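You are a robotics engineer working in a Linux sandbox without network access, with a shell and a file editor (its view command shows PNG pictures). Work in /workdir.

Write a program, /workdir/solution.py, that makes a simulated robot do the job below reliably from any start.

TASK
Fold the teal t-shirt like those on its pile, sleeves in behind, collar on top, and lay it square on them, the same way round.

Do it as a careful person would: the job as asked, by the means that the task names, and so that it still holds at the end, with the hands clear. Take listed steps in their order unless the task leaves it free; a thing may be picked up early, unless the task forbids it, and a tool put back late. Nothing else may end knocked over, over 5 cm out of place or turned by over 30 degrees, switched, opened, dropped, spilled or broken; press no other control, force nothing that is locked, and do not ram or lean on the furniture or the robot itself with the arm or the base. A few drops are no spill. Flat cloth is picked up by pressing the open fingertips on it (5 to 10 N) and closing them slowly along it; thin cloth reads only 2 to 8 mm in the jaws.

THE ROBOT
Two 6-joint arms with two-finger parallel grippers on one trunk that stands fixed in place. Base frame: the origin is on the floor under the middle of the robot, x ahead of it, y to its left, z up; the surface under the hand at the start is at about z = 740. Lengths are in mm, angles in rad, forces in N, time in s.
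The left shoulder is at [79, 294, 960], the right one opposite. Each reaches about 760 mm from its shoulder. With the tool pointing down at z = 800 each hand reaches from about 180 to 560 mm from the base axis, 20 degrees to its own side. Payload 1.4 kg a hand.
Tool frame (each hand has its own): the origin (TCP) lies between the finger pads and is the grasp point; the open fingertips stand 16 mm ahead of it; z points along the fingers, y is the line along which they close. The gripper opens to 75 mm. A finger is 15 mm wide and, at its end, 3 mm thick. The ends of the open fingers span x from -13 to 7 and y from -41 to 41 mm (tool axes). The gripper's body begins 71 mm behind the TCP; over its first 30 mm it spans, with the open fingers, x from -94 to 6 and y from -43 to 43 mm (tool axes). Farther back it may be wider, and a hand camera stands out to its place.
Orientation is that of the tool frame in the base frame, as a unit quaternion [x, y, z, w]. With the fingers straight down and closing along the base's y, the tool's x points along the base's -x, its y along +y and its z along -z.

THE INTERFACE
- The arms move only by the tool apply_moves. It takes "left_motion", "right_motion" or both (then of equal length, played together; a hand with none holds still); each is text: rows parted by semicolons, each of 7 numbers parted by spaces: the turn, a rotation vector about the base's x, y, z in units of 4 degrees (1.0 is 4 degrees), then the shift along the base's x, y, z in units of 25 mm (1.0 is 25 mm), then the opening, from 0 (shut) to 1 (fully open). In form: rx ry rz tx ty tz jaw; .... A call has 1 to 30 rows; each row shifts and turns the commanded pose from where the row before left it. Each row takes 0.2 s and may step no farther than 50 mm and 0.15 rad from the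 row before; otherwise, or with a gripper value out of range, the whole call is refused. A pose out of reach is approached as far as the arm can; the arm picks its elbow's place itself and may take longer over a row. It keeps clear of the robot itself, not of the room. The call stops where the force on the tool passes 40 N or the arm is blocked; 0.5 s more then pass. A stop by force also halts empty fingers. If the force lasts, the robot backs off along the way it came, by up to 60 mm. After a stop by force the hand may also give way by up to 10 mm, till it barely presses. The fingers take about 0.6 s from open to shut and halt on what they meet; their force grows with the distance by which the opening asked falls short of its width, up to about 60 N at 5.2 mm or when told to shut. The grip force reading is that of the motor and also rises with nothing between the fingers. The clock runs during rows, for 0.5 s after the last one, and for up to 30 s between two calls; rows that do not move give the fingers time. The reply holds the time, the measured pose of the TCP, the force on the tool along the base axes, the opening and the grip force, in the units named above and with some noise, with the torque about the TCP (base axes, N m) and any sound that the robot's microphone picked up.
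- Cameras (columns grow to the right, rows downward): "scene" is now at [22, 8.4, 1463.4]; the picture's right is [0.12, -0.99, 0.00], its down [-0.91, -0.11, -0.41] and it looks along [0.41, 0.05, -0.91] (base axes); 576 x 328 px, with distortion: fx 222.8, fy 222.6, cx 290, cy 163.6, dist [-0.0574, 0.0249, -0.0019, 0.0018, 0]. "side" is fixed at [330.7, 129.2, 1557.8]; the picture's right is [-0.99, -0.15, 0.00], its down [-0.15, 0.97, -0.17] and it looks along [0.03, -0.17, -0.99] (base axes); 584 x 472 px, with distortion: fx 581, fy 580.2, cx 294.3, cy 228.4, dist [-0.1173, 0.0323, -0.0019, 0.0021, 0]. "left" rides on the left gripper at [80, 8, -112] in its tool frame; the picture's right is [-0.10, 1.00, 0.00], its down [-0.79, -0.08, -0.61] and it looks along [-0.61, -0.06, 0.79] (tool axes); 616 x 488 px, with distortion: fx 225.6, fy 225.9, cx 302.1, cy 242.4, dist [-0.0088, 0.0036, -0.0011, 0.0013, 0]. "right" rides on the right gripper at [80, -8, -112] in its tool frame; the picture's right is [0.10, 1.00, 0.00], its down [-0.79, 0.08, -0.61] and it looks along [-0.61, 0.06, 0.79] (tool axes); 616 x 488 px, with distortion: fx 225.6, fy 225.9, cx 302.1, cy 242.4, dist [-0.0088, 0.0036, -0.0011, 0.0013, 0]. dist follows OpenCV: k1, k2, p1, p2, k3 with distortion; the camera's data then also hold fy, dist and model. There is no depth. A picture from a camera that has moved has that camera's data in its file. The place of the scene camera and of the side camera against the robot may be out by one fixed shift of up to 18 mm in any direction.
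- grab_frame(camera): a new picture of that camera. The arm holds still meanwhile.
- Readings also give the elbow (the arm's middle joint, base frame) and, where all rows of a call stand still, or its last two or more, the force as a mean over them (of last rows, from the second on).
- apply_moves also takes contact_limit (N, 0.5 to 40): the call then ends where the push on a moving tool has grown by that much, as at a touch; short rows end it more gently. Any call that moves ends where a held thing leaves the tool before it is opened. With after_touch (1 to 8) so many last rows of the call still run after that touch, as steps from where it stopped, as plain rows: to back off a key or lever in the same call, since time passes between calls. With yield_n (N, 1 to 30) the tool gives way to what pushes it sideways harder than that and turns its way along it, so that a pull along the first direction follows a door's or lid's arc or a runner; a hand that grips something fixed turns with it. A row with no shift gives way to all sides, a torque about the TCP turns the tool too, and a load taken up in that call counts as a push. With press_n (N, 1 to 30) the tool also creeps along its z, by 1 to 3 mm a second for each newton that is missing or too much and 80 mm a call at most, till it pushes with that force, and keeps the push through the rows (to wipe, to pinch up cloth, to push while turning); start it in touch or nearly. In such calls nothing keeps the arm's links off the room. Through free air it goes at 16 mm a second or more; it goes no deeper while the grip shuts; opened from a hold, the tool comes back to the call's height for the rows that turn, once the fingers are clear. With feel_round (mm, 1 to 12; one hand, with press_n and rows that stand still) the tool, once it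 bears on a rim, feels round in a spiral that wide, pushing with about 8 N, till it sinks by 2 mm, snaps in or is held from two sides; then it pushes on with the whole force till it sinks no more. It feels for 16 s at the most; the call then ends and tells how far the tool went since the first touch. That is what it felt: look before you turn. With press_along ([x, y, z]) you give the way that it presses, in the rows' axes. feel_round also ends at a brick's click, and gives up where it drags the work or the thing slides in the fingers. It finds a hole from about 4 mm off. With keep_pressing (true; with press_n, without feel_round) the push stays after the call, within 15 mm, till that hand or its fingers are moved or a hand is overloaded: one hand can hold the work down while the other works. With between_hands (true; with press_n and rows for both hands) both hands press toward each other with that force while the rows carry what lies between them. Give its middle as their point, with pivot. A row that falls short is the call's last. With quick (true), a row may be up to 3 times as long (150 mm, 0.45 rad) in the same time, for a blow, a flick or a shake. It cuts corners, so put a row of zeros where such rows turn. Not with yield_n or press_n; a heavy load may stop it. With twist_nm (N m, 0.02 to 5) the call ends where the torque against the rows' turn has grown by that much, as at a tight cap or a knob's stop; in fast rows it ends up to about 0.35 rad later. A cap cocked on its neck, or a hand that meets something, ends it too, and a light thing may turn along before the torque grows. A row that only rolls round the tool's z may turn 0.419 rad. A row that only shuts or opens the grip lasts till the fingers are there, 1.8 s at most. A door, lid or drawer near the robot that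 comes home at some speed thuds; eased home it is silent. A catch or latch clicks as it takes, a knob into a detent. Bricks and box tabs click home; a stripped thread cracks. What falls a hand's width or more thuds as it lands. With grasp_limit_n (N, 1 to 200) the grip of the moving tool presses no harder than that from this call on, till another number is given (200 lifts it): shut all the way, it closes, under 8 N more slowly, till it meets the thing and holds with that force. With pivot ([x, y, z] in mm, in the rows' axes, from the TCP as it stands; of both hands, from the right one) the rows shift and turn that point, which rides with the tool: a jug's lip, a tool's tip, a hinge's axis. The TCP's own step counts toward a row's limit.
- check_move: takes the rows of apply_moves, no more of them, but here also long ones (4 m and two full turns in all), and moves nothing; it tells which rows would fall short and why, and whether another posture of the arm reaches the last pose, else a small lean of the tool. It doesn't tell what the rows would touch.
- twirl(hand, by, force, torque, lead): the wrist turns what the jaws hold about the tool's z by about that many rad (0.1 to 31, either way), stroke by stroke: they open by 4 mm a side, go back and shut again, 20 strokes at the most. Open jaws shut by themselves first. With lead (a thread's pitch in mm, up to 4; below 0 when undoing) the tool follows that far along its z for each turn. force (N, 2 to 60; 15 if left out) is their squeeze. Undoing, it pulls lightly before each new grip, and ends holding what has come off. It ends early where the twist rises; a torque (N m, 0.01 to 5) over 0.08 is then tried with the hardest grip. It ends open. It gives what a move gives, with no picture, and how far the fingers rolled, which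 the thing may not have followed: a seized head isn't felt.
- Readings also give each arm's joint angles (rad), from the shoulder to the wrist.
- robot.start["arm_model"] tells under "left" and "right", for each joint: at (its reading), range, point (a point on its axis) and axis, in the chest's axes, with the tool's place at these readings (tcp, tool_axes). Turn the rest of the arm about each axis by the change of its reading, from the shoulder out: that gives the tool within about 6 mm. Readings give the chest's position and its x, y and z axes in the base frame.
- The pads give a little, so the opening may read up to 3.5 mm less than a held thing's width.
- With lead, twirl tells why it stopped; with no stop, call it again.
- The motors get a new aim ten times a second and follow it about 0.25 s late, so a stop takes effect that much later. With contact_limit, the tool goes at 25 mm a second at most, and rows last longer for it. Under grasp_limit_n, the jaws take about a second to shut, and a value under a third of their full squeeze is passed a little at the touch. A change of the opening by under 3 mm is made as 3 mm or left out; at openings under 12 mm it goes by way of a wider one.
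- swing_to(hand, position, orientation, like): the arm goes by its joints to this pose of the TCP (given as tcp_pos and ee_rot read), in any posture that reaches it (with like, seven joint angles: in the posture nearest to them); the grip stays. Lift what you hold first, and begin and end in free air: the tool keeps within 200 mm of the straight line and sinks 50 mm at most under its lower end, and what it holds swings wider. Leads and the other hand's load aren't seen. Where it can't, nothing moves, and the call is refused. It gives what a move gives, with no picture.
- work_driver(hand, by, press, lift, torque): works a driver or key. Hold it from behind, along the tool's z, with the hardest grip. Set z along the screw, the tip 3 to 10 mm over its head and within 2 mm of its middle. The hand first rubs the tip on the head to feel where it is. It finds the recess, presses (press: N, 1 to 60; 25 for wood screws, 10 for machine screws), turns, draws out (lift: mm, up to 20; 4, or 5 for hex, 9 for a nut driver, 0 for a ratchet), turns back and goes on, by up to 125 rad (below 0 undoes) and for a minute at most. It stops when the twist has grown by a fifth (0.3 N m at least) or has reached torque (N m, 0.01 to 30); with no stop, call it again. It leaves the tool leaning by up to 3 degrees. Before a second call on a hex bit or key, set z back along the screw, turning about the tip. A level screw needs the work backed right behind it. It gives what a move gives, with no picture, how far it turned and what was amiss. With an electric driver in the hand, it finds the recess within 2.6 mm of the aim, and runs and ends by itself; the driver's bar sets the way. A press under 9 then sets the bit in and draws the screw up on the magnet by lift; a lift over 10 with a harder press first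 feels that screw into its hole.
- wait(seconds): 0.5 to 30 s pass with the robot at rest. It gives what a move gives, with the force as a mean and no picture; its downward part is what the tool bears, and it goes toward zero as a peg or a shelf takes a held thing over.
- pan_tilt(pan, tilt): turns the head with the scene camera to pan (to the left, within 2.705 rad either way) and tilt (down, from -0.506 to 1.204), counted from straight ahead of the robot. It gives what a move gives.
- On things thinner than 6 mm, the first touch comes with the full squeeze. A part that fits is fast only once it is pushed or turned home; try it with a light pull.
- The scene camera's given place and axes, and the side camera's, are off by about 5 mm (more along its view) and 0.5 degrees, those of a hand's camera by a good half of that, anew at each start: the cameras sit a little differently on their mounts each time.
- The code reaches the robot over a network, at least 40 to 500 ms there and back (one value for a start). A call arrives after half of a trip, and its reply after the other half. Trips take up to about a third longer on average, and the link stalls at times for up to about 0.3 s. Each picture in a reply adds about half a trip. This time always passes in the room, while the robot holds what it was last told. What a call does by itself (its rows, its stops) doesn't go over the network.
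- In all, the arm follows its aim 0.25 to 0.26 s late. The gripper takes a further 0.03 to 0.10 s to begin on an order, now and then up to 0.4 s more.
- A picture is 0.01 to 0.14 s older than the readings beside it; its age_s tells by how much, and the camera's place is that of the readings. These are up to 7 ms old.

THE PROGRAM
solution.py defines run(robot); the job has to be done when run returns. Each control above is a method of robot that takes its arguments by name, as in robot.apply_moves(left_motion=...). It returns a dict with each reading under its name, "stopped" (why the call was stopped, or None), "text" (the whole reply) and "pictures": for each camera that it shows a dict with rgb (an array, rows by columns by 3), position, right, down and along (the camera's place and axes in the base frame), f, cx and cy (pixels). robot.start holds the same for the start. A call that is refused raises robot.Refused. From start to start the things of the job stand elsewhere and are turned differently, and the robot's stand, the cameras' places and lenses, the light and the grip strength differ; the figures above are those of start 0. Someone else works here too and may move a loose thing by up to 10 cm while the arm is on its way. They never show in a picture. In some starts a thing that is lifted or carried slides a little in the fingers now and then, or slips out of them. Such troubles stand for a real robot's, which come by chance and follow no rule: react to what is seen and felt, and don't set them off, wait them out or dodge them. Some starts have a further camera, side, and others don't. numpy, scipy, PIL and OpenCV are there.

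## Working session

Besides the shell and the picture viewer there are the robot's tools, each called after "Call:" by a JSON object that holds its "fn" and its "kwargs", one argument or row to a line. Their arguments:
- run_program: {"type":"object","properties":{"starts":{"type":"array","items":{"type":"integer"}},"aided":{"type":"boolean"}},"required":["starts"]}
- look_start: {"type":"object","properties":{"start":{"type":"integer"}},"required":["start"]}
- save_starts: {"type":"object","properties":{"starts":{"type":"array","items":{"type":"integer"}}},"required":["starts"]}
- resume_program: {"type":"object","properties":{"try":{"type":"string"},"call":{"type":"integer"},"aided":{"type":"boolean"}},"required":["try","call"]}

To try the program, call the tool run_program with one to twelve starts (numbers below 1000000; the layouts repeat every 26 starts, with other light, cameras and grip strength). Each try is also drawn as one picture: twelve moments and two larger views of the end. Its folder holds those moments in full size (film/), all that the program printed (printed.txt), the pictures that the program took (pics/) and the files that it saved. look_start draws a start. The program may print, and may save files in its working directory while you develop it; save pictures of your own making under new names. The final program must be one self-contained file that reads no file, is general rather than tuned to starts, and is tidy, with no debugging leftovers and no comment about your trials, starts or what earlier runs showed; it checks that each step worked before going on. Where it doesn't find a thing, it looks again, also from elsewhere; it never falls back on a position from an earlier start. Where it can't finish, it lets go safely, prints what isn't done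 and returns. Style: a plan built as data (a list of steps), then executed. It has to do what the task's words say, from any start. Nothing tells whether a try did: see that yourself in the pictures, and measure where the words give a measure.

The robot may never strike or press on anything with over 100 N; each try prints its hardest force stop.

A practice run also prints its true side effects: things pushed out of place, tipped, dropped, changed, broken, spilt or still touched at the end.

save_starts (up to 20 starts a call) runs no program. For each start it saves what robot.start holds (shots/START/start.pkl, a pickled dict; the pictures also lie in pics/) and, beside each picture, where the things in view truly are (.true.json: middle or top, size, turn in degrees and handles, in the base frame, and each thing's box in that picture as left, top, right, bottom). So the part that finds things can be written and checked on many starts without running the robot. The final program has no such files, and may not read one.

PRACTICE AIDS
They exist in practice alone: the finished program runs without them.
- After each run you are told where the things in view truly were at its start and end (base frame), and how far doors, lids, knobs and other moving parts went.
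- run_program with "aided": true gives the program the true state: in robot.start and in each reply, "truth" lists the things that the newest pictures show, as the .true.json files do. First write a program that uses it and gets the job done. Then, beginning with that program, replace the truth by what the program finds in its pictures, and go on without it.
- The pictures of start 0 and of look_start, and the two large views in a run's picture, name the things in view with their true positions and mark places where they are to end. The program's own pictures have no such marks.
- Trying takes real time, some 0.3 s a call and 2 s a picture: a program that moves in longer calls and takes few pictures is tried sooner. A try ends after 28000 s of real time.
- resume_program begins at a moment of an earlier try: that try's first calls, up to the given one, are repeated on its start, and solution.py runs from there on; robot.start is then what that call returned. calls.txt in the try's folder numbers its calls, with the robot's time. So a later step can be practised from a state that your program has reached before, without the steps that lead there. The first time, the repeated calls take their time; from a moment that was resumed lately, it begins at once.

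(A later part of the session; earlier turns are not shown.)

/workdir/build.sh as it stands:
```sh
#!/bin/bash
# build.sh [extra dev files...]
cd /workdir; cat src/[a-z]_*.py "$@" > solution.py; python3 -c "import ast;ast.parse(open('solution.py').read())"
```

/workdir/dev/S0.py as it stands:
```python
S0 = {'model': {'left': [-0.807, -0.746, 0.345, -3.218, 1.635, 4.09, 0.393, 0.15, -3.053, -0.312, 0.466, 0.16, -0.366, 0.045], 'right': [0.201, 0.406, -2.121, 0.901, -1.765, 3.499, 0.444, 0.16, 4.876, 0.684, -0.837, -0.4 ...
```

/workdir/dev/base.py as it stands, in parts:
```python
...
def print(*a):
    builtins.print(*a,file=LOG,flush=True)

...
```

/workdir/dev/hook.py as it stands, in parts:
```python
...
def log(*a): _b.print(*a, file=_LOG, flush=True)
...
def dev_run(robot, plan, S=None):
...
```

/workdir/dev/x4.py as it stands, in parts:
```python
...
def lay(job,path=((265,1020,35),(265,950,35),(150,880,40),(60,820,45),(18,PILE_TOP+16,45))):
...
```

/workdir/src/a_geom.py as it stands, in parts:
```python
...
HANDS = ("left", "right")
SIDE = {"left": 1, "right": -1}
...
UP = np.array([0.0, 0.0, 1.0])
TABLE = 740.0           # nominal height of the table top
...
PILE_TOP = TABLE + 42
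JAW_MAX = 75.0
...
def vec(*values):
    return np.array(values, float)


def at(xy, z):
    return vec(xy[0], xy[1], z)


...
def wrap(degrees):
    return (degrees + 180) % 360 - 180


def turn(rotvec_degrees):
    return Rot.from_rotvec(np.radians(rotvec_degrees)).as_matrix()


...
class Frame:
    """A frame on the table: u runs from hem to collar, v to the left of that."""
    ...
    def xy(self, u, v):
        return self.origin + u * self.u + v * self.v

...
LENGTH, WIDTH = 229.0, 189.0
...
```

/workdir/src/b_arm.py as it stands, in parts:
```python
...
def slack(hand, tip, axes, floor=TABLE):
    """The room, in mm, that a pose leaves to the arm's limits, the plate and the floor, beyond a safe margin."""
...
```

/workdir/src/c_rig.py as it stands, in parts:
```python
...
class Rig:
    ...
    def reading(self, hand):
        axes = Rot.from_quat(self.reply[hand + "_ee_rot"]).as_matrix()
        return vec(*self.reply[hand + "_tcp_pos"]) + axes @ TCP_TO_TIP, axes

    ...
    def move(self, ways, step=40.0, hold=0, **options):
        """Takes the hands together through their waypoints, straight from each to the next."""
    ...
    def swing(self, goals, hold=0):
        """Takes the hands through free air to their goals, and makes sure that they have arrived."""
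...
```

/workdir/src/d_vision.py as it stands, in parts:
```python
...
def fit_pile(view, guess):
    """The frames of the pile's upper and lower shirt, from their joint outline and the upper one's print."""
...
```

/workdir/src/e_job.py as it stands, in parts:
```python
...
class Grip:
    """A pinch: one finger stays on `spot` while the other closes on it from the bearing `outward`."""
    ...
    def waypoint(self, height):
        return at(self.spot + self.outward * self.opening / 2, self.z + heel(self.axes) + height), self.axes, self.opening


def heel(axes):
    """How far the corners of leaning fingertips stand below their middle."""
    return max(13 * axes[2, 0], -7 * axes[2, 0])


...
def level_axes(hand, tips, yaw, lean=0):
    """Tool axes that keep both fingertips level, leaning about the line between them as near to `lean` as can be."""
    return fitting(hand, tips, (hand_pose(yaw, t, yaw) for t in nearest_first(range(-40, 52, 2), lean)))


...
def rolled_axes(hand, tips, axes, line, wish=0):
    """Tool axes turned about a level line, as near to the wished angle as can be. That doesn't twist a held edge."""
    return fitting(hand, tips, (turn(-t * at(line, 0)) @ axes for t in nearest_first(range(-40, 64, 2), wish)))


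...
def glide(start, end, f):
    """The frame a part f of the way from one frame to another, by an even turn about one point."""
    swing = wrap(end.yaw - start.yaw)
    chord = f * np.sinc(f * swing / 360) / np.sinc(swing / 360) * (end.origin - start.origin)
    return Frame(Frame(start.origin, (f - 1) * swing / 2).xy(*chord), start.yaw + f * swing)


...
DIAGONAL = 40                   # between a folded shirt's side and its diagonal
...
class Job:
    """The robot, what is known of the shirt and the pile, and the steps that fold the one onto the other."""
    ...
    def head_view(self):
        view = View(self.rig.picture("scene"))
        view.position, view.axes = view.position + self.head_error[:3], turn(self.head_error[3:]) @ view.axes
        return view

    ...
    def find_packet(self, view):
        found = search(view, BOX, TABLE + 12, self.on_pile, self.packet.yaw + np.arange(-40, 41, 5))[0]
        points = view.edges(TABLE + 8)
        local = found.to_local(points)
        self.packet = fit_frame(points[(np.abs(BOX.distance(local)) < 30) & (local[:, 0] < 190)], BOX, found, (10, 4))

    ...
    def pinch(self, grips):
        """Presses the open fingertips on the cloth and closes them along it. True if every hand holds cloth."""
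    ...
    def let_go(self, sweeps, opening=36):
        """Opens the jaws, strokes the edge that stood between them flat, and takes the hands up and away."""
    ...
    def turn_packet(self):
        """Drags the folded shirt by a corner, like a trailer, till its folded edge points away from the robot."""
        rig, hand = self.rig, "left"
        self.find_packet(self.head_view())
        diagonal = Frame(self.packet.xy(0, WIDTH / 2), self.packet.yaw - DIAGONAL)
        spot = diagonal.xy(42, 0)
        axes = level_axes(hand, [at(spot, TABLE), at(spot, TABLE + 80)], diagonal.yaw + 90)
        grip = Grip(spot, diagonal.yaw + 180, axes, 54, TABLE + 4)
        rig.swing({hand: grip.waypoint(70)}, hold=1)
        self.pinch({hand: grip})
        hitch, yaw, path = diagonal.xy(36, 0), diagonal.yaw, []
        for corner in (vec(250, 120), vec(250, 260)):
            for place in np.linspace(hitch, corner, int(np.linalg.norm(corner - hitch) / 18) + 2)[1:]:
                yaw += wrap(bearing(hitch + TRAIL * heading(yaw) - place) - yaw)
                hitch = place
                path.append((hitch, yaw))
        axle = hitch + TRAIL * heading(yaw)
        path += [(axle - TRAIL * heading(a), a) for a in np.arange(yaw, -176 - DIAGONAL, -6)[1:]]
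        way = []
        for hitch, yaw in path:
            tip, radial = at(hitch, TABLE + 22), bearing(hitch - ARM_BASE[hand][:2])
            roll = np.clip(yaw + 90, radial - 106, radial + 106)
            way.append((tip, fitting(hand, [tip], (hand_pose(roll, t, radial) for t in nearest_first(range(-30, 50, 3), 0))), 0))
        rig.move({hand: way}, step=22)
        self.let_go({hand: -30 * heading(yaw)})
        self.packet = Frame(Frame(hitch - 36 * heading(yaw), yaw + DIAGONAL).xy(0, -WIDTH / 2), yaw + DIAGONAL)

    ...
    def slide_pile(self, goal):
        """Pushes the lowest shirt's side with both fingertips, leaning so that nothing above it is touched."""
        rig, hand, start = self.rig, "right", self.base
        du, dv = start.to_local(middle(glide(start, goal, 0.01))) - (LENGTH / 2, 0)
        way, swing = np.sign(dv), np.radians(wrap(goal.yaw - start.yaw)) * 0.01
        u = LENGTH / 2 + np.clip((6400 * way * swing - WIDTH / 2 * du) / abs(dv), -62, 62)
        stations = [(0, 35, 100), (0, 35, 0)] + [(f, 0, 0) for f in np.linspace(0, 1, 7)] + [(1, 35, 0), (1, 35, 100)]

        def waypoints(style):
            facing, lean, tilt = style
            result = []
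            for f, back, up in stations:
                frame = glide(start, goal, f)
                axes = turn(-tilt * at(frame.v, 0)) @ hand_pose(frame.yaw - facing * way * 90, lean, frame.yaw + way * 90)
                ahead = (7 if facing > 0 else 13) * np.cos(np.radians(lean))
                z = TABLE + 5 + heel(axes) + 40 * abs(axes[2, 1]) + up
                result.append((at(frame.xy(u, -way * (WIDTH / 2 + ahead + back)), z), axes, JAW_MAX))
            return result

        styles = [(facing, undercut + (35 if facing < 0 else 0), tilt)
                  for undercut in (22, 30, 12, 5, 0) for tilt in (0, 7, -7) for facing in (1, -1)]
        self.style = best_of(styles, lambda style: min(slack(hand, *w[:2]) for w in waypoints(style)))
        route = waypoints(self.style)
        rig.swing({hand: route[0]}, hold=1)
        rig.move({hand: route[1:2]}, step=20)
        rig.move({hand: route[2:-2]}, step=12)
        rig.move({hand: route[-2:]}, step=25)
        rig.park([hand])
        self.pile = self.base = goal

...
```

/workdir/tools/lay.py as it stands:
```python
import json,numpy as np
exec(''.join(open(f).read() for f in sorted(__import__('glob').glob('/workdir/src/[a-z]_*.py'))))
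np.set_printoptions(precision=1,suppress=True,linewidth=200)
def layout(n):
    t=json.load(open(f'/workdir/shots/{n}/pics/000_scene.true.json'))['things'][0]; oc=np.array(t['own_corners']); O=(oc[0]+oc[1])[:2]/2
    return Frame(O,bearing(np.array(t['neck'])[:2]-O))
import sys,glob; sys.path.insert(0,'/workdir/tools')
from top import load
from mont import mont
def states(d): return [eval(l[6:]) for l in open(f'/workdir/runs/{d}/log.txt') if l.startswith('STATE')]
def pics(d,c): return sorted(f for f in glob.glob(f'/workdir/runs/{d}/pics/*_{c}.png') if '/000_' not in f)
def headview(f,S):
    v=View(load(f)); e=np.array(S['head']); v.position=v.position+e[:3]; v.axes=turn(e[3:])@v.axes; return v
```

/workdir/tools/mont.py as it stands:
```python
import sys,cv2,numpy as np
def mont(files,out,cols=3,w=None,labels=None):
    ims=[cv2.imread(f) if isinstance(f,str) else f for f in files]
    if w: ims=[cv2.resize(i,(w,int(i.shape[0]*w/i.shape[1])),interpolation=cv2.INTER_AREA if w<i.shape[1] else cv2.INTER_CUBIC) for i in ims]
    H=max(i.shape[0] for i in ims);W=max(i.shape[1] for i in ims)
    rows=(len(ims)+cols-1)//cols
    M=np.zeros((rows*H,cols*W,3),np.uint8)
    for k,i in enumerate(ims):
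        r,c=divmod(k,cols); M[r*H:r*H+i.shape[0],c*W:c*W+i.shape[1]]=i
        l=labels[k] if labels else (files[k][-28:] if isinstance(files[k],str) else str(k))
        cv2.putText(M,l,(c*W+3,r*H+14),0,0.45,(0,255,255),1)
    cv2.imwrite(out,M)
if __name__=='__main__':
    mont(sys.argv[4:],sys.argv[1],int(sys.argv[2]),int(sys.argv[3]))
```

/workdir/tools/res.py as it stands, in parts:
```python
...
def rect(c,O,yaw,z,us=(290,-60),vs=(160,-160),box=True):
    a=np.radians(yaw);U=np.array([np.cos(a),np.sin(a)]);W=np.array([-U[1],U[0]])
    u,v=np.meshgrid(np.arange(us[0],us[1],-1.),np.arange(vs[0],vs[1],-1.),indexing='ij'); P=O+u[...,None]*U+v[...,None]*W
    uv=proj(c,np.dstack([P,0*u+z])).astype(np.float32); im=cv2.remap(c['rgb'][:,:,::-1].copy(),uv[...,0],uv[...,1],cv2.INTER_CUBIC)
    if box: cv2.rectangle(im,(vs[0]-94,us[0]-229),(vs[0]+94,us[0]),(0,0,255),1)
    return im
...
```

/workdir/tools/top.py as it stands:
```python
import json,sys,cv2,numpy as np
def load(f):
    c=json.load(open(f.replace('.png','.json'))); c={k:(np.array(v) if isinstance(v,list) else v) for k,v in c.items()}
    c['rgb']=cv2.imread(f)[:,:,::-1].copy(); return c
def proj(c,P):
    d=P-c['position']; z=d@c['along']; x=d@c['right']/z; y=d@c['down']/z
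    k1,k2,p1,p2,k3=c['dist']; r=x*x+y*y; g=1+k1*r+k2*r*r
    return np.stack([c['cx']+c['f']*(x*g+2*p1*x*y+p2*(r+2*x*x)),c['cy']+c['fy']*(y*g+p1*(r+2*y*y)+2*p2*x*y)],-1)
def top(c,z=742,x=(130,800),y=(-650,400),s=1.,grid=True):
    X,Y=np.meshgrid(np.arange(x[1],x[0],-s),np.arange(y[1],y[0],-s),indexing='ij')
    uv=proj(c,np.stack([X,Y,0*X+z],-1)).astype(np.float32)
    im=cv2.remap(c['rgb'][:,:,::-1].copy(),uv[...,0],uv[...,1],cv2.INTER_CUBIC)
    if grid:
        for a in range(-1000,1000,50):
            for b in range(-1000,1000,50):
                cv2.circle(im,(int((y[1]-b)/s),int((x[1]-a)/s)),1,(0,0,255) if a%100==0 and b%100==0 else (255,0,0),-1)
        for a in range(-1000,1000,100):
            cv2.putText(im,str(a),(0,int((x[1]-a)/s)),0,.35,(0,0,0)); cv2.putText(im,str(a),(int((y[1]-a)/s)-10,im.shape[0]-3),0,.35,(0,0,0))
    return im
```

```bash
cd /workdir && python3 - <<'E'
s=open('src/e_job.py').read()
s=s.replace('''                z = TABLE + 5 + heel(axes) + 40 * abs(axes[2, 1]) + up
                result.append((at(frame.xy(u, -way * (WIDTH / 2 + ahead + back)), z), axes, JAW_MAX))
''','''                opening = 20 / max(abs(axes[2, 1]), 20 / JAW_MAX)       # the higher fingertip must touch too
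                z = TABLE + 5 + heel(axes) + opening / 2 * abs(axes[2, 1]) + up
                result.append((at(frame.xy(u, -way * (WIDTH / 2 + ahead + back)), z), axes, opening))
''')
s=s.replace('''        styles = [(facing, undercut + (35 if facing < 0 else 0), tilt)
                  for undercut in (22, 30, 12, 5, 0) for tilt in (0, 7, -7) for facing in (1, -1)]
''','''        leanings = [(22, 0), (22, 8), (12, 0), (12, 8), (22, 15), (12, 15), (3, 0), (3, 8), (3, 15), (3, 22), (0, 28), (-12, 28)]
        styles = [(facing, lean + (35 if facing < 0 else 0), tilt) for lean, tilt in leanings for facing in (1, -1)]
''')
s=s.replace("stations = [(0, 35, 100), (0, 35, 0)]","stations = [(0, 32, 75), (0, 32, 0)]").replace("[(1, 35, 0), (1, 35, 100)]","[(1, 32, 0), (1, 32, 100)]")
s=s.replace("(vec(250, 120), vec(250, 260))","(vec(248, 85), vec(248, 240))").replace("-176 - DIAGONAL, -6","-187 - DIAGONAL, -6")
open('src/e_job.py','w').write(s)
E
python3 tools/dry.py | cut -c1-3,37-
```

```text
 0  1  61 |   0 355 |  21 569  1 22  8 |   1  72 |  11 314  1 12 15 187 [534.  51.] -186
 1  1  61 |   0 355 |  27 517  1 -12 28 |   1  72 | -42 314  1 22  0 191 [530.  52.] -183
 2  1  61 |   0 355 |  27 521  1 -12 28 |   1  72 |  -5 302  1 22  0 192 [530.  52.] -183
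 3  1  61 |   0 355 |   4 545  1  3  0 |   1  72 |  20 300  1 22  8 188 [530.  52.] -183
 4  1  61 |   0 355 |  10 551  1 12  8 |   1  72 |  19 306  1 22  8 190 [530.  52.] -183
 5  1  61 |   0 355 |  14 557  1 12  8 |   0  72 |  10 351  1 12  8 189 [530.  52.] -183
 6  1  63 |   0 355 |  21 568  1 22  0 |  -1  88 |  12 354  1 12 15 185 [545.  69.] -182
 7  1  61 |   0 355 |   0 565  1 22 15 |   0  72 |  22 343  1 12  8 190 [530.  52.] -183
 8  3  61 |   0 355 |   9 539  1  3 15 |   1  72 |   3 308  1 22  0 186 [531.  46.] -187
 9  1  61 |   0 355 |  21 569  1 22  0 |   0  72 |   2 357  1 12  8 188 [530.  52.] -183
10  1  61 |   0 355 |  17 543  1  3 22 |   0  72 |  21 344  1 12  8 189 [530.  52.] -183
11  1  61 |   0 355 |  26 543  1  3  0 |   1  72 |  17 312  1 22  8 191 [530.  52.] -183
12  1  61 |   0 355 |  27 534  1  0 28 |   0  72 |  12 349  1 12  8 194 [530.  52.] -183
13  1  61 |   0 355 |   4 527  1 -12 28 |   1  72 |   9 323  1 22  8 195 [530.  52.] -183
14  1  61 |   0 355 |  18 522  1  0 28 |   1  72 |  -7 312  1 22  0 192 [530.  52.] -183
15  1  61 |   0 355 |  16 568  1 22  0 |   0  72 |   1 358  1 12  8 191 [530.  52.] -183
16  1  61 |   0 355 |  16 534  1  3 15 |   0  72 |  18 302  1 22  8 191 [530.  52.] -183
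17  1  61 |   0 355 |  11 562  1 22  8 |   0  72 |   9 354  1 12  8 192 [530.  52.] -183
18  1  61 |   0 355 |  27 521  1 -12 28 |   1  72 |  -7 306  1 22  0 191 [530.  52.] -183
19  1  61 |   0 355 |   9 557  1 12  0 |   1  72 |   3 305  1 22  0 186 [530.  52.] -183
20  1  61 |   0 355 |   6 557  1 12 15 |   0  72 |   1 310  1 12 15 191 [530.  52.] -183
21  1  61 |   0 355 |  21 567  1 22  0 |   1  72 |   4 357  1 12  8 187 [530.  52.] -183
22  1  61 |   0 355 |  20 556  1 12 15 |  -1  76 |  12 321  1 22  8 189 [533.  58.] -182
23  1  61 |   0 355 |  26 528  1 -12 28 |   1  72 |  17 321  1 22  8 190 [530.  52.] -183
24  1  61 |   0 355 |  21 565  1 22  0 |   1  72 |  23 305  1 22  8 184 [530.  52.] -183
25  1  61 |   0 355 |  21 569  1 22  0 |   0  72 |   5 355  1 12  8 189 [530.  52.] -183
```

```bash
cd /workdir && ./build.sh dev/hook.py
```

```text
(no output)
```

Call:
{"fn": "run_program", "kwargs": {
  "starts": [9,20,2,3,13,6],
  "aided": true
}}

```text
start 9: the program ran to its end; ended at 238 s after 129 calls; force stops 0; side effects: none; picture: runs/019_start9/film.png
truly, at the start (base frame, mm): teal t-shirt middle [490.0, 33.0, 742.0], its own corners (two of the hem, then the upper outer ends) [[254.0, -126.0, 742.0], [264.0, 207.0, 742.0], [613.0, 282.0, 743.0], [597.0, -223.0, 743.0]], the middle of its top edge [693.0, 27.0, 742.0], 100% lying open; folded teal t-shirt middle [423.0, -406.0, 771.0], turned -117.0 degrees; folded teal t-shirt middle [432.0, -403.0, 750.0], turned -119.0 degrees
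truly, at the end (base frame, mm): teal t-shirt middle [430.0, -392.0, 796.0], its own corners (two of the hem, then the upper outer ends) [[541.0, -335.0, 744.0], [443.0, -492.0, 791.0], [490.0, -386.0, 795.0], [481.0, -432.0, 786.0]], the middle of its top edge [523.0, -456.0, 769.0], 30% lying open; folded teal t-shirt middle [419.0, -396.0, 771.0], turned -122.0 degrees; folded teal t-shirt middle [432.0, -388.0, 750.0], turned -121.0 degrees

start 20: the program ran to its end; ended at 135 s after 86 calls; force stops 0; side effects: none; picture: runs/019_start20/film.png
truly, at the start (base frame, mm): teal t-shirt middle [591.0, 49.0, 742.0], its own corners (two of the hem, then the upper outer ends) [[317.0, -33.0, 742.0], [426.0, 282.0, 742.0], [782.0, 250.0, 743.0], [617.0, -227.0, 743.0]], the middle of its top edge [782.0, -17.0, 742.0], 100% lying open
truly, at the end (base frame, mm): teal t-shirt middle [718.0, 5.0, 752.0], its own corners (two of the hem, then the upper outer ends) [[786.0, -84.0, 774.0], [797.0, 68.0, 780.0], [720.0, -50.0, 751.0], [746.0, 54.0, 751.0]], the middle of its top edge [821.0, -23.0, 742.0], 27% lying open
TROUBLE turn the folded shirt round the left hand cannot get to its place

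start 2: the program ran to its end; ended at 226 s after 130 calls; force stops 2, the hardest at 40 N; side effects: tee pile was pushed out of place; picture: runs/019_start2/film.png
truly, at the start (base frame, mm): teal t-shirt middle [517.0, -72.0, 742.0], its own corners (two of the hem, then the upper outer ends) [[370.0, -317.0, 742.0], [238.0, -12.0, 742.0], [522.0, 205.0, 743.0], [722.0, -259.0, 743.0]], the middle of its top edge [703.0, 8.0, 742.0], 100% lying open; folded teal t-shirt middle [441.0, -503.0, 771.0], turned -70.0 degrees; folded teal t-shirt middle [450.0, -494.0, 750.0], turned -72.0 degrees
truly, at the end (base frame, mm): teal t-shirt middle [526.0, -405.0, 793.0], its own corners (two of the hem, then the upper outer ends) [[632.0, -368.0, 791.0], [545.0, -512.0, 742.0], [588.0, -392.0, 807.0], [552.0, -453.0, 787.0]], the middle of its top edge [630.0, -441.0, 783.0], 29% lying open

start 3: the program ran to its end; ended at 266 s after 132 calls; force stops 2, the hardest at 40 N; side effects: tee pile was pushed out of place; picture: runs/019_start3/film.png
truly, at the start (base frame, mm): teal t-shirt middle [425.0, -92.0, 742.0], its own corners (two of the hem, then the upper outer ends) [[214.0, -284.0, 742.0], [176.0, 47.0, 742.0], [511.0, 171.0, 743.0], [568.0, -330.0, 743.0]], the middle of its top edge [627.0, -69.0, 742.0], 100% lying open; folded teal t-shirt middle [382.0, -457.0, 771.0], turned -67.0 degrees; folded teal t-shirt middle [390.0, -450.0, 750.0], turned -69.0 degrees
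truly, at the end (base frame, mm): teal t-shirt middle [329.0, -458.0, 804.0], its own corners (two of the hem, then the upper outer ends) [[361.0, -533.0, 824.0], [394.0, -511.0, 786.0], [330.0, -478.0, 811.0], [368.0, -487.0, 796.0]], the middle of its top edge [413.0, -517.0, 806.0], 17% lying open; folded teal t-shirt middle [361.0, -424.0, 771.0], turned -104.0 degrees; folded teal t-shirt middle [385.0, -391.0, 750.0], turned -104.0 degrees

start 13: the program ran to its end; ended at 247 s after 112 calls; force stops 1, the hardest at 40 N; side effects: tee pile was pushed out of place; clay tee is still touched; picture: runs/019_start13/film.png
truly, at the start (base frame, mm): teal t-shirt middle [536.0, -44.0, 742.0], its own corners (two of the hem, then the upper outer ends) [[347.0, -257.0, 742.0], [273.0, 67.0, 742.0], [592.0, 228.0, 743.0], [704.0, -264.0, 743.0]], the middle of its top edge [734.0, 1.0, 742.0], 100% lying open
truly, at the end (base frame, mm): teal t-shirt middle [666.0, -48.0, 752.0], its own corners (two of the hem, then the upper outer ends) [[733.0, -145.0, 771.0], [802.0, -34.0, 764.0], [675.0, -79.0, 755.0], [699.0, 9.0, 751.0]], the middle of its top edge [756.0, -83.0, 742.0], 26% lying open; folded teal t-shirt middle [564.0, -255.0, 771.0], turned -154.0 degrees; folded teal t-shirt middle [538.0, -290.0, 750.0], turned -150.0 degrees
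TROUBLE lay the shirt on the pile the left hand cannot get to its place

start 6: the program ran to its end; ended at 183 s after 109 calls; force stops 0; side effects: tee pile was pushed out of place; picture: runs/019_start6/film.png
truly, at the start (base frame, mm): teal t-shirt middle [426.0, 129.0, 742.0], its own corners (two of the hem, then the upper outer ends) [[173.0, -2.0, 742.0], [221.0, 328.0, 742.0], [577.0, 362.0, 743.0], [503.0, -137.0, 743.0]], the middle of its top edge [627.0, 99.0, 742.0], 100% lying open; folded teal t-shirt middle [424.0, -302.0, 771.0], turned -109.0 degrees; folded teal t-shirt middle [434.0, -300.0, 750.0], turned -112.0 degrees
truly, at the end (base frame, mm): teal t-shirt middle [478.0, 95.0, 752.0], its own corners (two of the hem, then the upper outer ends) [[406.0, 200.0, 762.0], [353.0, 54.0, 763.0], [476.0, 133.0, 753.0], [441.0, 48.0, 753.0]], the middle of its top edge [375.0, 129.0, 742.0], 27% lying open; folded teal t-shirt middle [448.0, -199.0, 771.0], turned -92.0 degrees; folded teal t-shirt middle [459.0, -198.0, 750.0], turned -93.0 degrees
TROUBLE lay the shirt on the pile the left hand cannot get to its place
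```

```bash
cd /workdir && cat > tools/steps.py <<'E'
# steps.py NNN starts steps [scale]: head picture after each step, as a top view
exec(open('/workdir/tools/lay.py').read())
import os,re; from top import top
def shots(d,cam):
    """[(step index, caller, file)]"""
    F=pics(d,cam); o=[]; k=-1
    for l in open(f'/workdir/runs/{d}/log.txt'):
        if l.startswith('== '): k+=1
        m=re.match(r'\[\d+\] (\S+) '+cam+r'\s*$',l)
        if m: o.append((k,m.group(1),F[len(o)] if len(o)<len(F) else None))
    return o
def cam(f,S):
    c=load(f)
    if 'scene' in f: e=np.array(S['head']); c['position']=c['position']+e[:3]; c['right'],c['down'],c['along']=(turn(e[3:])@np.array([c['right'],c['down'],c['along']]).T).T
    return c
if __name__=='__main__':
  steps=eval(sys.argv[3]); sc=float(sys.argv[4]) if len(sys.argv)>4 else 5; ims=[];lab=[]
  X=eval(os.environ.get('X','(170,850)'));Y=eval(os.environ.get('Y','(-680,380)'))
  for s in sys.argv[2].split(','):
    d=f'{sys.argv[1]}_start{s}'; S=states(d)[0]; L={k:f for k,w,f in shots(d,'scene') if w.startswith('side<')}
    for k in steps:
        ims.append(top(cam(L[k],S),750,X,Y,sc,grid=False) if L.get(k) else np.zeros((9,9,3),np.uint8)); lab.append(f'{s}:{k}')
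  mont(ims,'/workdir/view/a.png',len(steps),None,lab)
E
python3 tools/steps.py 019 9,20,2,3,13,6 '[1,3,4,5,6,7,8]' 4.8
```

```text
(no output)
```

View /workdir/view/a.png

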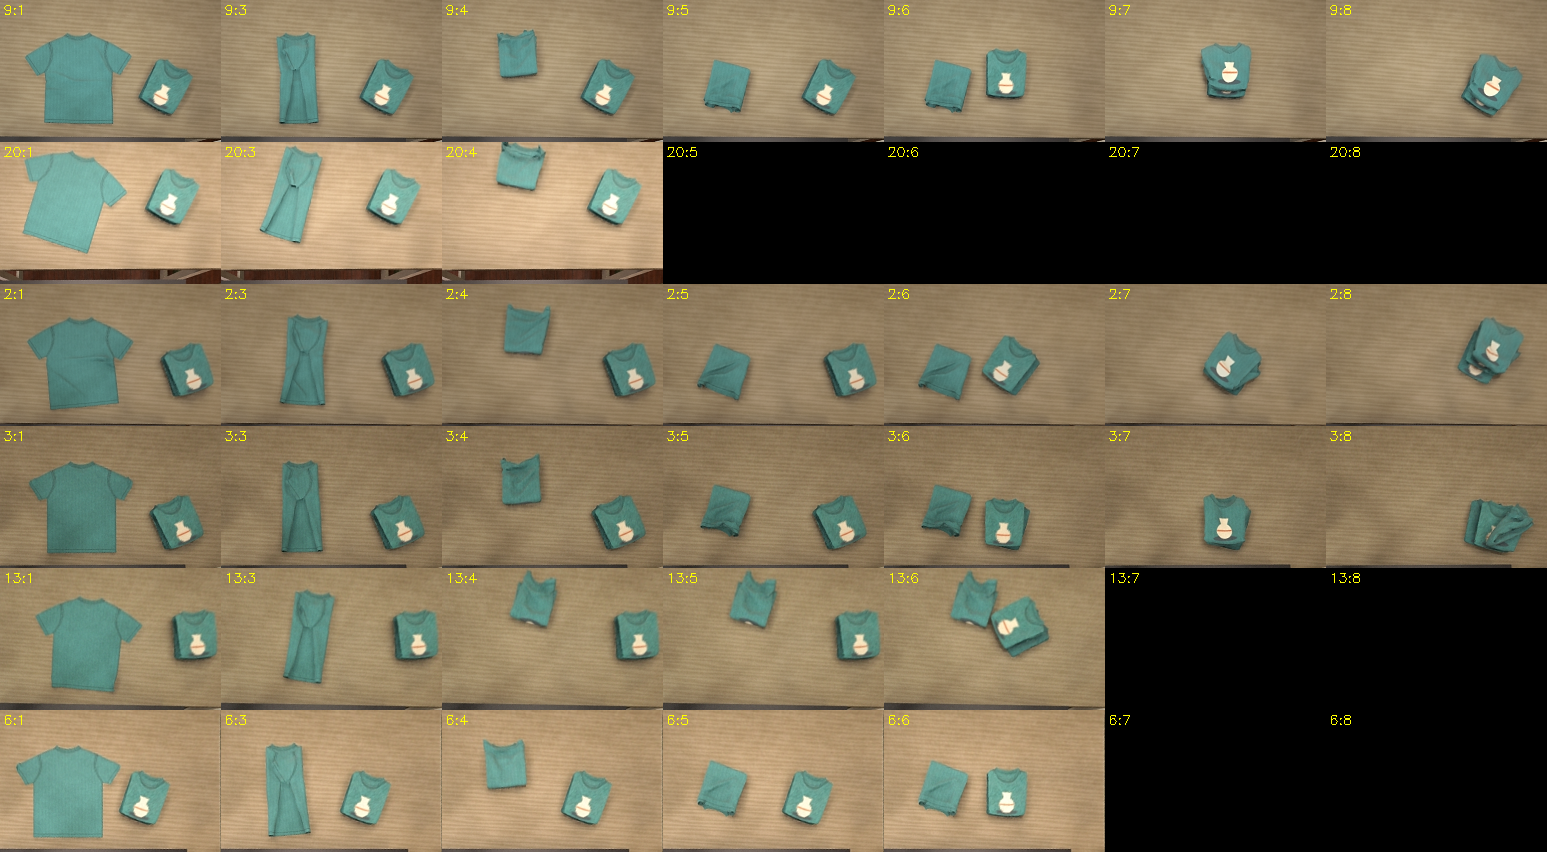

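```bash
cd /workdir && cat > tools/sec.sh <<'E'
#!/bin/bash
# sec.sh RUN stepindex : that step's log, compact
awk -v k=$2 '/^== /{i++} i==k+1' /workdir/runs/$1/log.txt | grep -v -e '^STATE' -e 'swing<park' -e ' scene *$' -e ' side *$' -e 'cpu' | sed -e 's/<[a-z_]*//' -e 's/  */ /g' -e "s/'own_corners': //" -e 's/\.0\b//g' | cut -c1-${3:-200}
E
chmod +x tools/sec.sh; tools/sec.sh 019_start20 1; tools/sec.sh 019_start13 1 | tail -12; tools/sec.sh 019_start3 8;  tools/sec.sh 019_start2 6; tools/sec.sh 019_start2 8
```

```text
== draw the shirt within reach
[28] swing t=35 |l18 [456 273 810] e[-2 -0 0] F[-1 -0 0] w36 g0 |r18 [355 -37 811] e[1 1 1] F[-2 -1 0] w36 g0
[29] pinch t=35 |l1 [458 274 773] e[-0 0 1] F[0 0 1] w36 g0 |r1 [354 -35 774] e[1 2 2] F[-0 -0 1] w36 g0
[30] pinch t=36 |l2 [458 273 750] e[-0 -0 1] F[-1 -0 1] w36 g0 |r2 [355 -35 751] e[1 2 2] F[ 0 -0 0] w36 g0
[31] pinch t=38 |l4 [459 273 740] e[-0 -0 -9] F[-1 -0 6] w36 g0 |r4 [354 -35 743] e[ 1 2 -5] F[ 0 -0 8] w35.8 g0
[32] pinch t=40 |l8 [453 260 740] e[-0 2 -9] F[ 2 -0 7] w0 g0 |r8 [358 -21 744] e[-1 1 -5] F[-1 -1 9] w0 g2
[33] centre_shirt t=44 |l19 [283 149 748] e[ 1 1 -3] F[ 0 -1 0] w0 g0 |r19 [ 283 -147 748] e[ 1 1 -3] F[ 1 -1 -0] w0 g2
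[34] let_go t=46 |l1 [282 149 748] e[ 0 1 -3] F[-1 0 1] w30.1 g0 |r1 [ 284 -147 748] e[ 2 1 -3] F[ 0 0 -0] w30.1 g0
[35] let_go t=48 |l8 [282 174 832] e[-0 1 -4] F[ 0 -0 -1] w30.1 g0 |r8 [ 283 -174 831] e[ 1 -1 -5] F[ 1 -0 -1] w30.1 g0
 est shirt [252. 0.] 0; pile [ 573. -435.] -26; base [ 588. -436.] -29 
 truth {[[313, -39, 742], [415, 273, 743], [771, 252, 743], [614, -227, 742]], 'neck': [776, -16, 742], 'top_z': 749}
[28] swing t=49 |l13 [316 76 810] e[-1 -0 -0] F[ 0 -0 1] w36 g0 |r13 [ 385 -245 812] e[1 0 2] F[-0 0 -0] w36 g0
[29] pinch t=50 |l1 [317 75 773] e[-0 -1 1] F[ 0 -0 0] w36 g0 |r1 [ 385 -245 774] e[1 0 1] F[-0 -0 2] w36 g0
[30] pinch t=52 |l3 [317 75 749] e[-0 -1 0] F[-0 -1 0] w36 g0 |r3 [ 384 -245 750] e[0 0 1] F[-0 0 1] w36 g0
[31] pinch t=54 |l4 [317 75 741] e[-0 -1 -9] F[ 1 -1 6] w36 g0 |r4 [ 384 -245 742] e[-0 0 -6] F[-0 -1 7] w36 g0
[32] pinch t=56 |l8 [317 62 739] e[ -4 1 -11] F[0 1 8] w0 g42 |r8 [ 380 -230 742] e[-1 -1 -7] F[ 1 -1 9] w3.2 g7
[33] centre_shirt t=60 |l13 [283 147 748] e[ 1 -1 -3] F[ 0 -0 0] w0 g42 |r13 [ 283 -148 748] e[ 1 -0 -2] F[-1 0 1] w3.1 g6
[34] let_go t=62 |l1 [283 147 748] e[ 1 -1 -3] F[-0 1 0] w30.1 g0 |r1 [ 282 -148 748] e[ 0 -0 -3] F[-0 0 0] w30.1 g0
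[35] let_go t=65 |l9 [281 173 832] e[-0 -0 -4] F[ 1 0 -1] w30.1 g0 |r9 [ 281 -173 832] e[-1 -0 -3] F[-1 -1 -1] w30.1 g0
 est shirt [252. 0.] 0; pile [ 514. -540.] 2; base [ 528. -539.] 0 
 truth {[[256, -174, 749], [268, 128, 745], [616, 206, 742], [580, -296, 742]], 'neck': [689, -51, 742], 'top_z': 760}
 truth pile [518, -539, 771] 5
 truth pile [530, -531, 750] 3
== slide the pile back
[125] swing t=251 |r22 [398 -77 815] e[ 0 2 -7] F[-2 -2 0] w74.4 g0
[126] slide_pile t=252 |r4 [398 -77 741] e[ 0 1 -7] F[-0 -1 1] w74.4 g0
[127] slide_pile t=256 |r27 [ 399 -132 744] e[ 59 229 -1] F[ 0 2 16] w74.4 g0 STOP stopped in row 15 (right hand): the force on the tool passed its limit at 40 N (the readings are from after the stop)
[128] slide_pile t=258 |r14 [ 394 -199 750] e[ 64 132 -98] F[-1 2 14] w74.4 g0 STOP stopped in row 8 (right hand): the force on the tool passed its limit at 40 N (the readings are from after the stop)
 est shirt [250. -5.] 0; packet [547. 48.] -197; pile [ 385. -453.] 19; base [ 385. -453.] 19; home [ 385. -453.] 19 (1, 12, 0)
 truth {[[361, -533, 824], [394, -511, 786], [330, -478, 811], [368, -487, 796]], 'neck': [413, -517, 806], 'top_z': 847}
 truth pile [361, -424, 771] -14
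 truth pile [385, -391, 750] -14
wall 1247.990648508072
== slide the pile within reach
[97] swing t=156 |r10 [ 464 -634 829] e[-1 -0 -1] F[-2 2 -0] w43 g0
[98] slide_pile t=157 |r4 [ 463 -633 755] e[-2 1 0] F[-2 3 -0] w43 g0
[99] slide_pile t=164 |r30 [ 395 -323 754] e[-1 0 -1] F[ 1 -2 -1] w43 g0
[100] slide_pile t=165 |r3 [ 394 -300 754] e[ 1 -8 -1] F[-2 -6 5] w43 g0
[101] slide_pile t=167 |r6 [ 394 -322 854] e[-1 2 -1] F[-1 -0 -1] w43 g0
 est shirt [276. -8.] -3; packet [519. 38.] -186; pile [ 390. -190.] 5; base [ 390. -190.] 5; home [ 436. -503.] 15 (1, 0, 28)
 truth {[[363, 192, 770], [304, 38, 752], [447, 135, 751], [398, 43, 754]], 'neck': [354, 122, 742], 'top_z': 778}
== slide the pile back
[122] swing t=213 |r30 [379 -79 819] e[-3 -1 -6] F[-1 0 1] w74.8 g0
[123] swing t=214 |r1 [379 -79 819] e[-3 -1 -6] F[-0 -0 0] w74.8 g0
[124] slide_pile t=215 |r4 [379 -78 744] e[-2 0 -6] F[-1 0 0] w74.8 g0
[125] slide_pile t=218 |r30 [ 426 -138 744] e[-48 223 -7] F[0 1 2] w74.7 g0 STOP stopped in row 10 (right hand): the force on the tool passed its limit at 40 N (the readings are from after the stop); 
[126] slide_pile t=219 |r14 [ 435 -186 743] e[ -29 175 -107] F[-1 -0 1] w74.8 g0 STOP stopped in row 4 (right hand): the force on the tool passed its limit at 40 N (the readings are from after the sto
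 est shirt [276. -8.] -3; packet [535. 46.] -200; pile [ 436. -503.] 15; base [ 436. -503.] 15; home [ 436. -503.] 15 (1, 22, 0)
 truth {[[632, -368, 791], [545, -512, 742], [588, -392, 807], [552, -453, 787]], 'neck': [630, -441, 783], 'top_z': 825}
wall 1083.7560060024261
```

```bash
cd /workdir && cat > tools/zoom.py <<'E'
# zoom.py NNN starts steps : close top views after steps, in the frame of the thing worked on (side camera if there is one)
exec(open('/workdir/tools/steps.py').read().split("if __name__")[0])
from res import rect
rows=[]
for k in eval(sys.argv[3]):
    row=[]
    for s in sys.argv[2].split(','):
        d=f'{sys.argv[1]}_start{s}'; St=states(d); k0=int(os.environ.get('K0',0)); j=k-k0
        if j>=len(St): row.append(np.zeros((330,280,3),np.uint8)); continue
        S=St[j]; z=795 if k>=7 else 752; F=S['pile'] if k>=7 else S['packet'] if k>=4 else S['shirt']
        c='side' if k<8 and pics(d,'side') and not os.environ.get('HEAD') else 'scene'
        f=[f for i,w,f in shots(d,c) if i==j and w.startswith('side<')][0]
        im=rect(cam(f,S),np.array(F[:2]),F[2],z,(280,-50) if k>=4 else (490,-30),(140,-140),box=k>=4); cv2.putText(im,f'{s}:{k}',(2,14),0,.5,(0,255,255)); row.append(im)
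    rows.append(np.hstack(row))
cv2.imwrite('/workdir/view/a.png',np.vstack(rows))
E
python3 tools/zoom.py 019 9,2,3,6,13 '[4,5,7]'; grep -h 'pinch<.*|[lr]8 ' runs/01[2-9]*/log.txt | awk '{n=split($0,a,"|"); for(i=2;i<=n;i++){match(a[i],/w[0-9.]+/); w=substr(a[i],RSTART+1,RLENGTH-1); k=$2; c[k]++; if(w+0<0.6)m[k]++}} END{for(k in c) print k,c[k],m[k]+0}'
```

```text
pinch<fold_side 12 0
pinch<pick 6 0
pinch<fold_in_half 12 0
pinch<sleeve 48 0
pinch<lay2 2 0
pinch<slide 1 0
pinch<turn_packet 6 0
pinch<lay_on_pile 6 0
pinch<half1 3 0
pinch<half2 6 0
pinch<centre_shirt 12 3
pinch<flip 2 0
```

View /workdir/view/a.png

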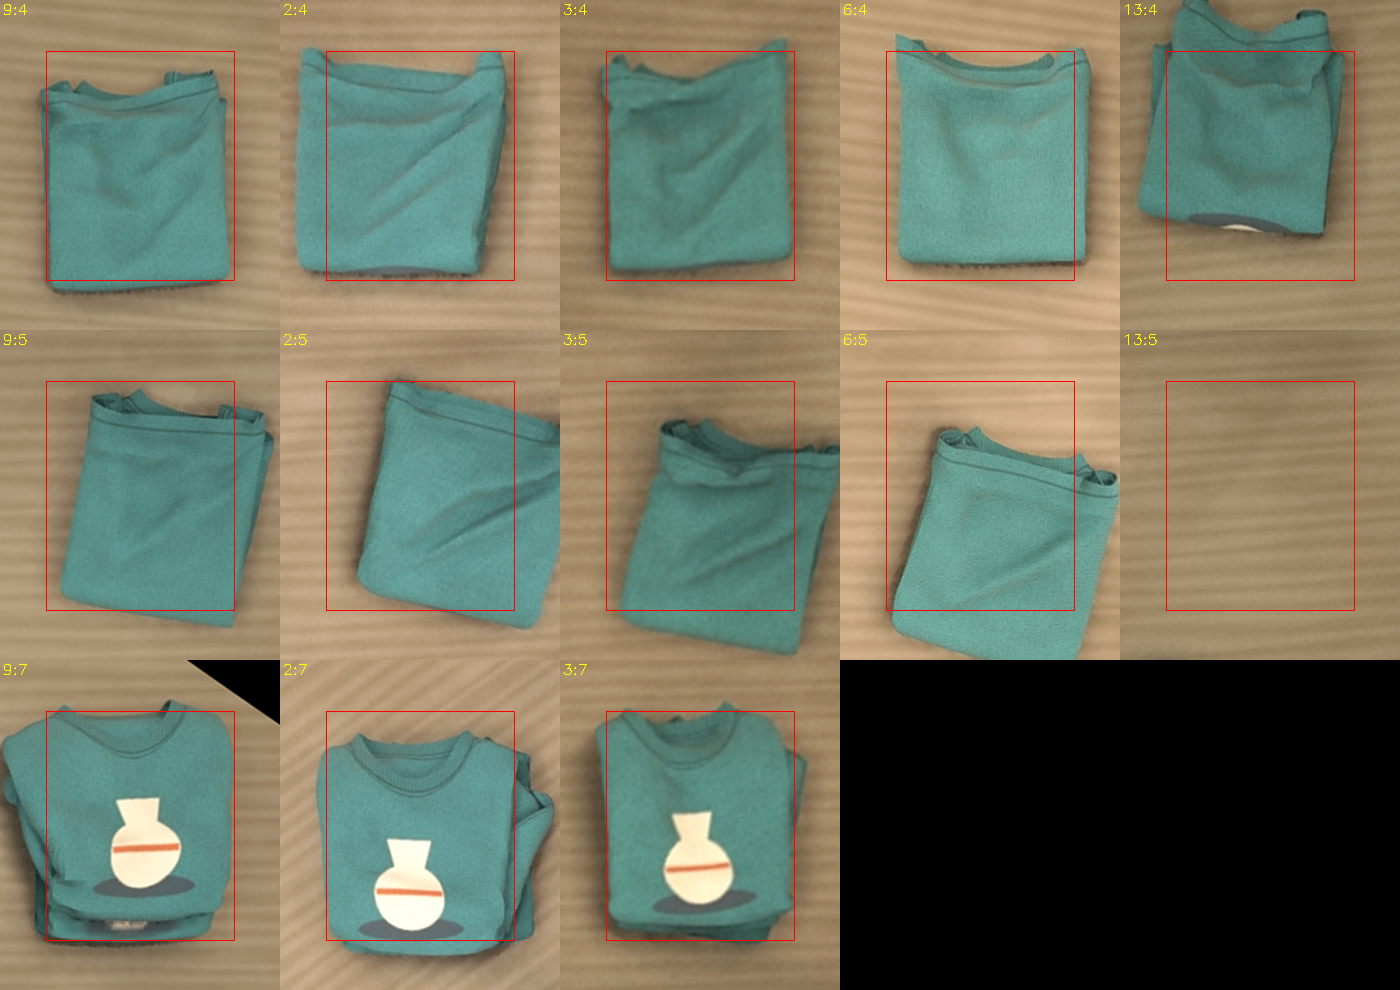

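```bash
cd /workdir && cat > dev/x8.py <<'E'
def lay_c(self,Ls=195,bite=40,opening=68,half=70):
    rig, view = self.rig, self.head_view()
    self.pile, self.base = fit_pile(view, self.pile); self.find_packet(view)
    edge, pile, grips = Frame(self.packet.xy(Ls,0), wrap(self.packet.yaw + 180)), self.pile, {}
    for hand, side in SIDE.items():
        spot = edge.xy(bite, side * half)
        tips = [at(spot - opening/2 * edge.u, TABLE + z) for z in (0, 60)]
        grips[hand] = Grip(spot, edge.yaw+180, level_axes(hand, tips, edge.yaw - side * 90, 25), opening, TABLE + 4)
    rig.swing({h: g.waypoint(70) for h, g in grips.items()}, hold=1)
    self.pinch(grips)
    def carry(stations, step):
        ways = {h: [] for h in HANDS}
        for frame, u, z, roll in stations:
            for hand, side in SIDE.items():
                tip, axes = at(frame.xy(u, side * (half+1)), z), turn((frame.yaw - edge.yaw) * UP) @ grips[hand].axes
                ways[hand].append((tip, rolled_axes(hand, [tip], axes, frame.v, roll), 0))
        log('   slack',[min(round(slack(h,*w[:2])) for w in ways[h]) for h in HANDS])
        rig.move(ways, step=step)
    high, lifted, over = PILE_TOP + 225, Frame(edge.xy(120, 0), edge.yaw), Frame(pile.xy(10, 0), pile.yaw)
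    carry([(edge, 50, TABLE + 50, 0), (edge, 105, TABLE + 150, 0)],22); self.head_view()
    carry([(glide(lifted, over, f), 0, high, 0) for f in (0, 0.25, 0.5, 0.75, 1, 1, 1, 1)], 22); self.head_view()
    carry([(pile, u, PILE_TOP + z, roll) for u, z, roll in ((10, 180, 0), (60, 120, 0), (125, 60, 0), (172, 22, 0))], 14)
    self.let_go({h: 36 * pile.u for h in HANDS})
def run(robot):
    n=which_pile(robot); dev_run(robot,[('lay',lay_c,())],SS[n])
E
cat > dev/mkall.py <<'E'
import sys
# mkall.py NNN index starts -> SS dict of states, picked at run time by the hands' readings
out={}
for s in sys.argv[3].split(','):
    L=[l for l in open(f'/workdir/runs/{sys.argv[1]}_start{s}/log.txt') if l.startswith('STATE')]
    out[int(s)]=S=eval(L[int(sys.argv[2])][6:]); print(s,'call',S['n'],file=sys.stderr)
print('SS =',out)
print('''def which_pile(robot):
    j=Job(robot); return min(SS,key=lambda n:sum(np.linalg.norm(j.rig.reading(h)[0]-SS[n]['aim'][h][0]) for h in HANDS))''')
E
python3 dev/mkall.py 019 6 9,3,6,2 > dev/S0.py; ./build.sh dev/hook.py dev/S0.py dev/x8.py; for s in 9 3 6; do tail -n +1 runs/019_start$s/calls.txt | sed -n '104,107p' | cut -c1-100; done
```

```text
104 180.4 s wait
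105 180.5 s grab_frame
106 180.8 s grab_frame
107 186.5 s apply_moves
104 199.7 s grab_frame
105 200.2 s grab_frame
106 206.0 s apply_moves
107 207.3 s apply_moves
104 174.8 s wait
105 174.9 s grab_frame
106 175.1 s grab_frame
107 180.6 s apply_moves9 call 102
3 call 101
6 call 102
2 call 102
```

Call:
{"fn": "resume_program", "kwargs": {
  "try": "019_start9",
  "call": 102,
  "aided": true
}}

```text
start 9: the program ran to its end; ended at 215 s after 17 calls; force stops 0; side effects: tee pile was pushed out of place; picture: runs/020_start9/film.png
truly, at the start (base frame, mm): teal t-shirt middle [490.0, 33.0, 742.0], its own corners (two of the hem, then the upper outer ends) [[254.0, -126.0, 742.0], [264.0, 207.0, 742.0], [613.0, 282.0, 743.0], [597.0, -223.0, 743.0]], the middle of its top edge [693.0, 27.0, 742.0], 100% lying open; folded teal t-shirt middle [423.0, -406.0, 771.0], turned -117.0 degrees; folded teal t-shirt middle [432.0, -403.0, 750.0], turned -119.0 degrees
truly, at the end (base frame, mm): teal t-shirt middle [456.0, -217.0, 800.0], its own corners (two of the hem, then the upper outer ends) [[540.0, -133.0, 817.0], [571.0, -279.0, 808.0], [414.0, -264.0, 825.0], [476.0, -222.0, 825.0]], the middle of its top edge [430.0, -304.0, 796.0], 29% lying open
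```

Call:
{"fn": "resume_program", "kwargs": {
  "try": "019_start3",
  "call": 101,
  "aided": true
}}

```text
start 3: the program ran to its end; ended at 237 s after 17 calls; force stops 0; side effects: tee pile was pushed out of place; picture: runs/021_start3/film.png
truly, at the start (base frame, mm): teal t-shirt middle [425.0, -92.0, 742.0], its own corners (two of the hem, then the upper outer ends) [[214.0, -284.0, 742.0], [176.0, 47.0, 742.0], [511.0, 171.0, 743.0], [568.0, -330.0, 743.0]], the middle of its top edge [627.0, -69.0, 742.0], 100% lying open; folded teal t-shirt middle [382.0, -457.0, 771.0], turned -67.0 degrees; folded teal t-shirt middle [390.0, -450.0, 750.0], turned -69.0 degrees
truly, at the end (base frame, mm): teal t-shirt middle [346.0, -207.0, 799.0], its own corners (two of the hem, then the upper outer ends) [[480.0, -137.0, 821.0], [472.0, -264.0, 797.0], [275.0, -223.0, 811.0], [361.0, -245.0, 807.0]], the middle of its top edge [329.0, -296.0, 810.0], 30% lying open
```

Call:
{"fn": "resume_program", "kwargs": {
  "try": "019_start6",
  "call": 102,
  "aided": true
}}

```text
start 6: the program ran to its end; ended at 210 s after 18 calls; force stops 0; side effects: tee pile was pushed out of place; picture: runs/022_start6/film.png
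truly, at the start (base frame, mm): teal t-shirt middle [426.0, 129.0, 742.0], its own corners (two of the hem, then the upper outer ends) [[173.0, -2.0, 742.0], [221.0, 328.0, 742.0], [577.0, 362.0, 743.0], [503.0, -137.0, 743.0]], the middle of its top edge [627.0, 99.0, 742.0], 100% lying open; folded teal t-shirt middle [424.0, -302.0, 771.0], turned -109.0 degrees; folded teal t-shirt middle [434.0, -300.0, 750.0], turned -112.0 degrees
truly, at the end (base frame, mm): teal t-shirt middle [522.0, -211.0, 790.0], its own corners (two of the hem, then the upper outer ends) [[647.0, -163.0, 747.0], [627.0, -280.0, 747.0], [524.0, -177.0, 796.0], [521.0, -263.0, 794.0]], the middle of its top edge [557.0, -220.0, 828.0], 24% lying open
```

```bash
cd /workdir && cat > /tmp/t.py <<'E'
exec(open('/workdir/tools/lay.py').read())
ims=[]
for d in sys.argv[1:]:
    F=pics(d,'scene'); ims+=[cv2.imread(f)[40:260,170:390] for f in F[1:]]
    print(*[l[:150] for l in open(f'runs/{d}/log.txt') if 'slack' in l or 'pinch<' in l and '8 [' in l or 'STOP' in l or 'carry' in l],sep='')
mont(ims,'view/a.png',len(F)-1,330)
E
python3 /tmp/t.py 020_start9 021_start3 022_start6 | sed 's/  */ /g'
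```

```text
[108] pinch<lay_c t=190 |l8 [407 154 745] e[ -2 -1 -10] F[0 0 7] w6.1 g40 |r8 [377 27 747] e[ 4 8 -8] F[-1 -1 8] w8.1 g15
 slack [31, 49]
[109] carry<lay_c t=193 |l9 [474 138 888] e[-0 -1 -2] F[-3 -0 -0] w6.1 g41 |r9 [439 4 886] e[ 1 2 -4] F[-1 -1 -1] w7.8 g12
 slack [2, 2]
[111] carry<lay_c t=199 |l25 [ 380 -122 1004] e[-3 1 -3] F[-1 1 -1] w5.8 g39 |r25 [ 375 -262 1003] e[ 0 2 -5] F[1 0 1] w7.8 g12
 slack [1, 22]
[113] carry<lay_c t=204 |l22 [ 541 -131 800] e[-3 0 -4] F[ 3 -3 -0] w5.8 g40 |r22 [ 536 -270 800] e[-1 3 -4] F[-2 1 1] w7.8 g13

[107] pinch<lay_c t=210 |l8 [413 162 748] e[-4 0 -7] F[-2 1 8] w8.4 g18 |r8 [373 35 749] e[-3 8 -7] F[-2 0 8] w7.0 g29
 slack [19, 46]
[108] carry<lay_c t=213 |l9 [480 141 890] e[-2 -1 -0] F[-4 1 -1] w8.4 g17 |r9 [438 8 886] e[-2 2 -4] F[-2 -1 -0] w6.7 g28
 slack [2, 1]
[110] carry<lay_c t=219 |l25 [ 277 -110 1004] e[-2 -2 -3] F[-0 -1 -1] w8.4 g17 |r25 [ 267 -248 1002] e[-2 2 -5] F[ 1 -0 -1] w6.7 g28
 slack [0, 25]
[112] carry<lay_c t=225 |l22 [ 438 -122 803] e[-2 -1 -1] F[-2 2 0] w8.4 g16 |r22 [ 424 -261 800] e[-6 2 -4] F[ 1 -0 0] w6.7 g28

[109] pinch<lay_c t=186 |l8 [466 160 758] e[-9 2 2] F[-2 1 8] w10.5 g53 |r8 [422 32 743] e[ -3 6 -12] F[-2 0 9] w7.1 g36
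 slack [1, 13]
[110] carry<lay_c t=188 |l9 [537 137 886] e[-0 1 -4] F[ 3 -2 -0] w10.4 g52 |r9 [487 4 886] e[-0 2 -4] F[-1 -1 -1] w6.8 g34
 slack [1, 1]
[112] carry<lay_c t=194 |l25 [ 359 -142 1004] e[-0 -0 -3] F[-0 1 -1] w10.0 g51 |r25 [ 353 -285 1003] e[-1 0 -4] F[-0 -0 0] w6.5 g32
 slack [1, 16]
[114] carry<lay_c t=200 |l22 [ 522 -161 820] e[ 2 -11 16] F[-7 4 14] w10.0 g51 |r22 [ 513 -290 802] e[-3 3 -2] F[-3 -1 2] w6.5 g31
```

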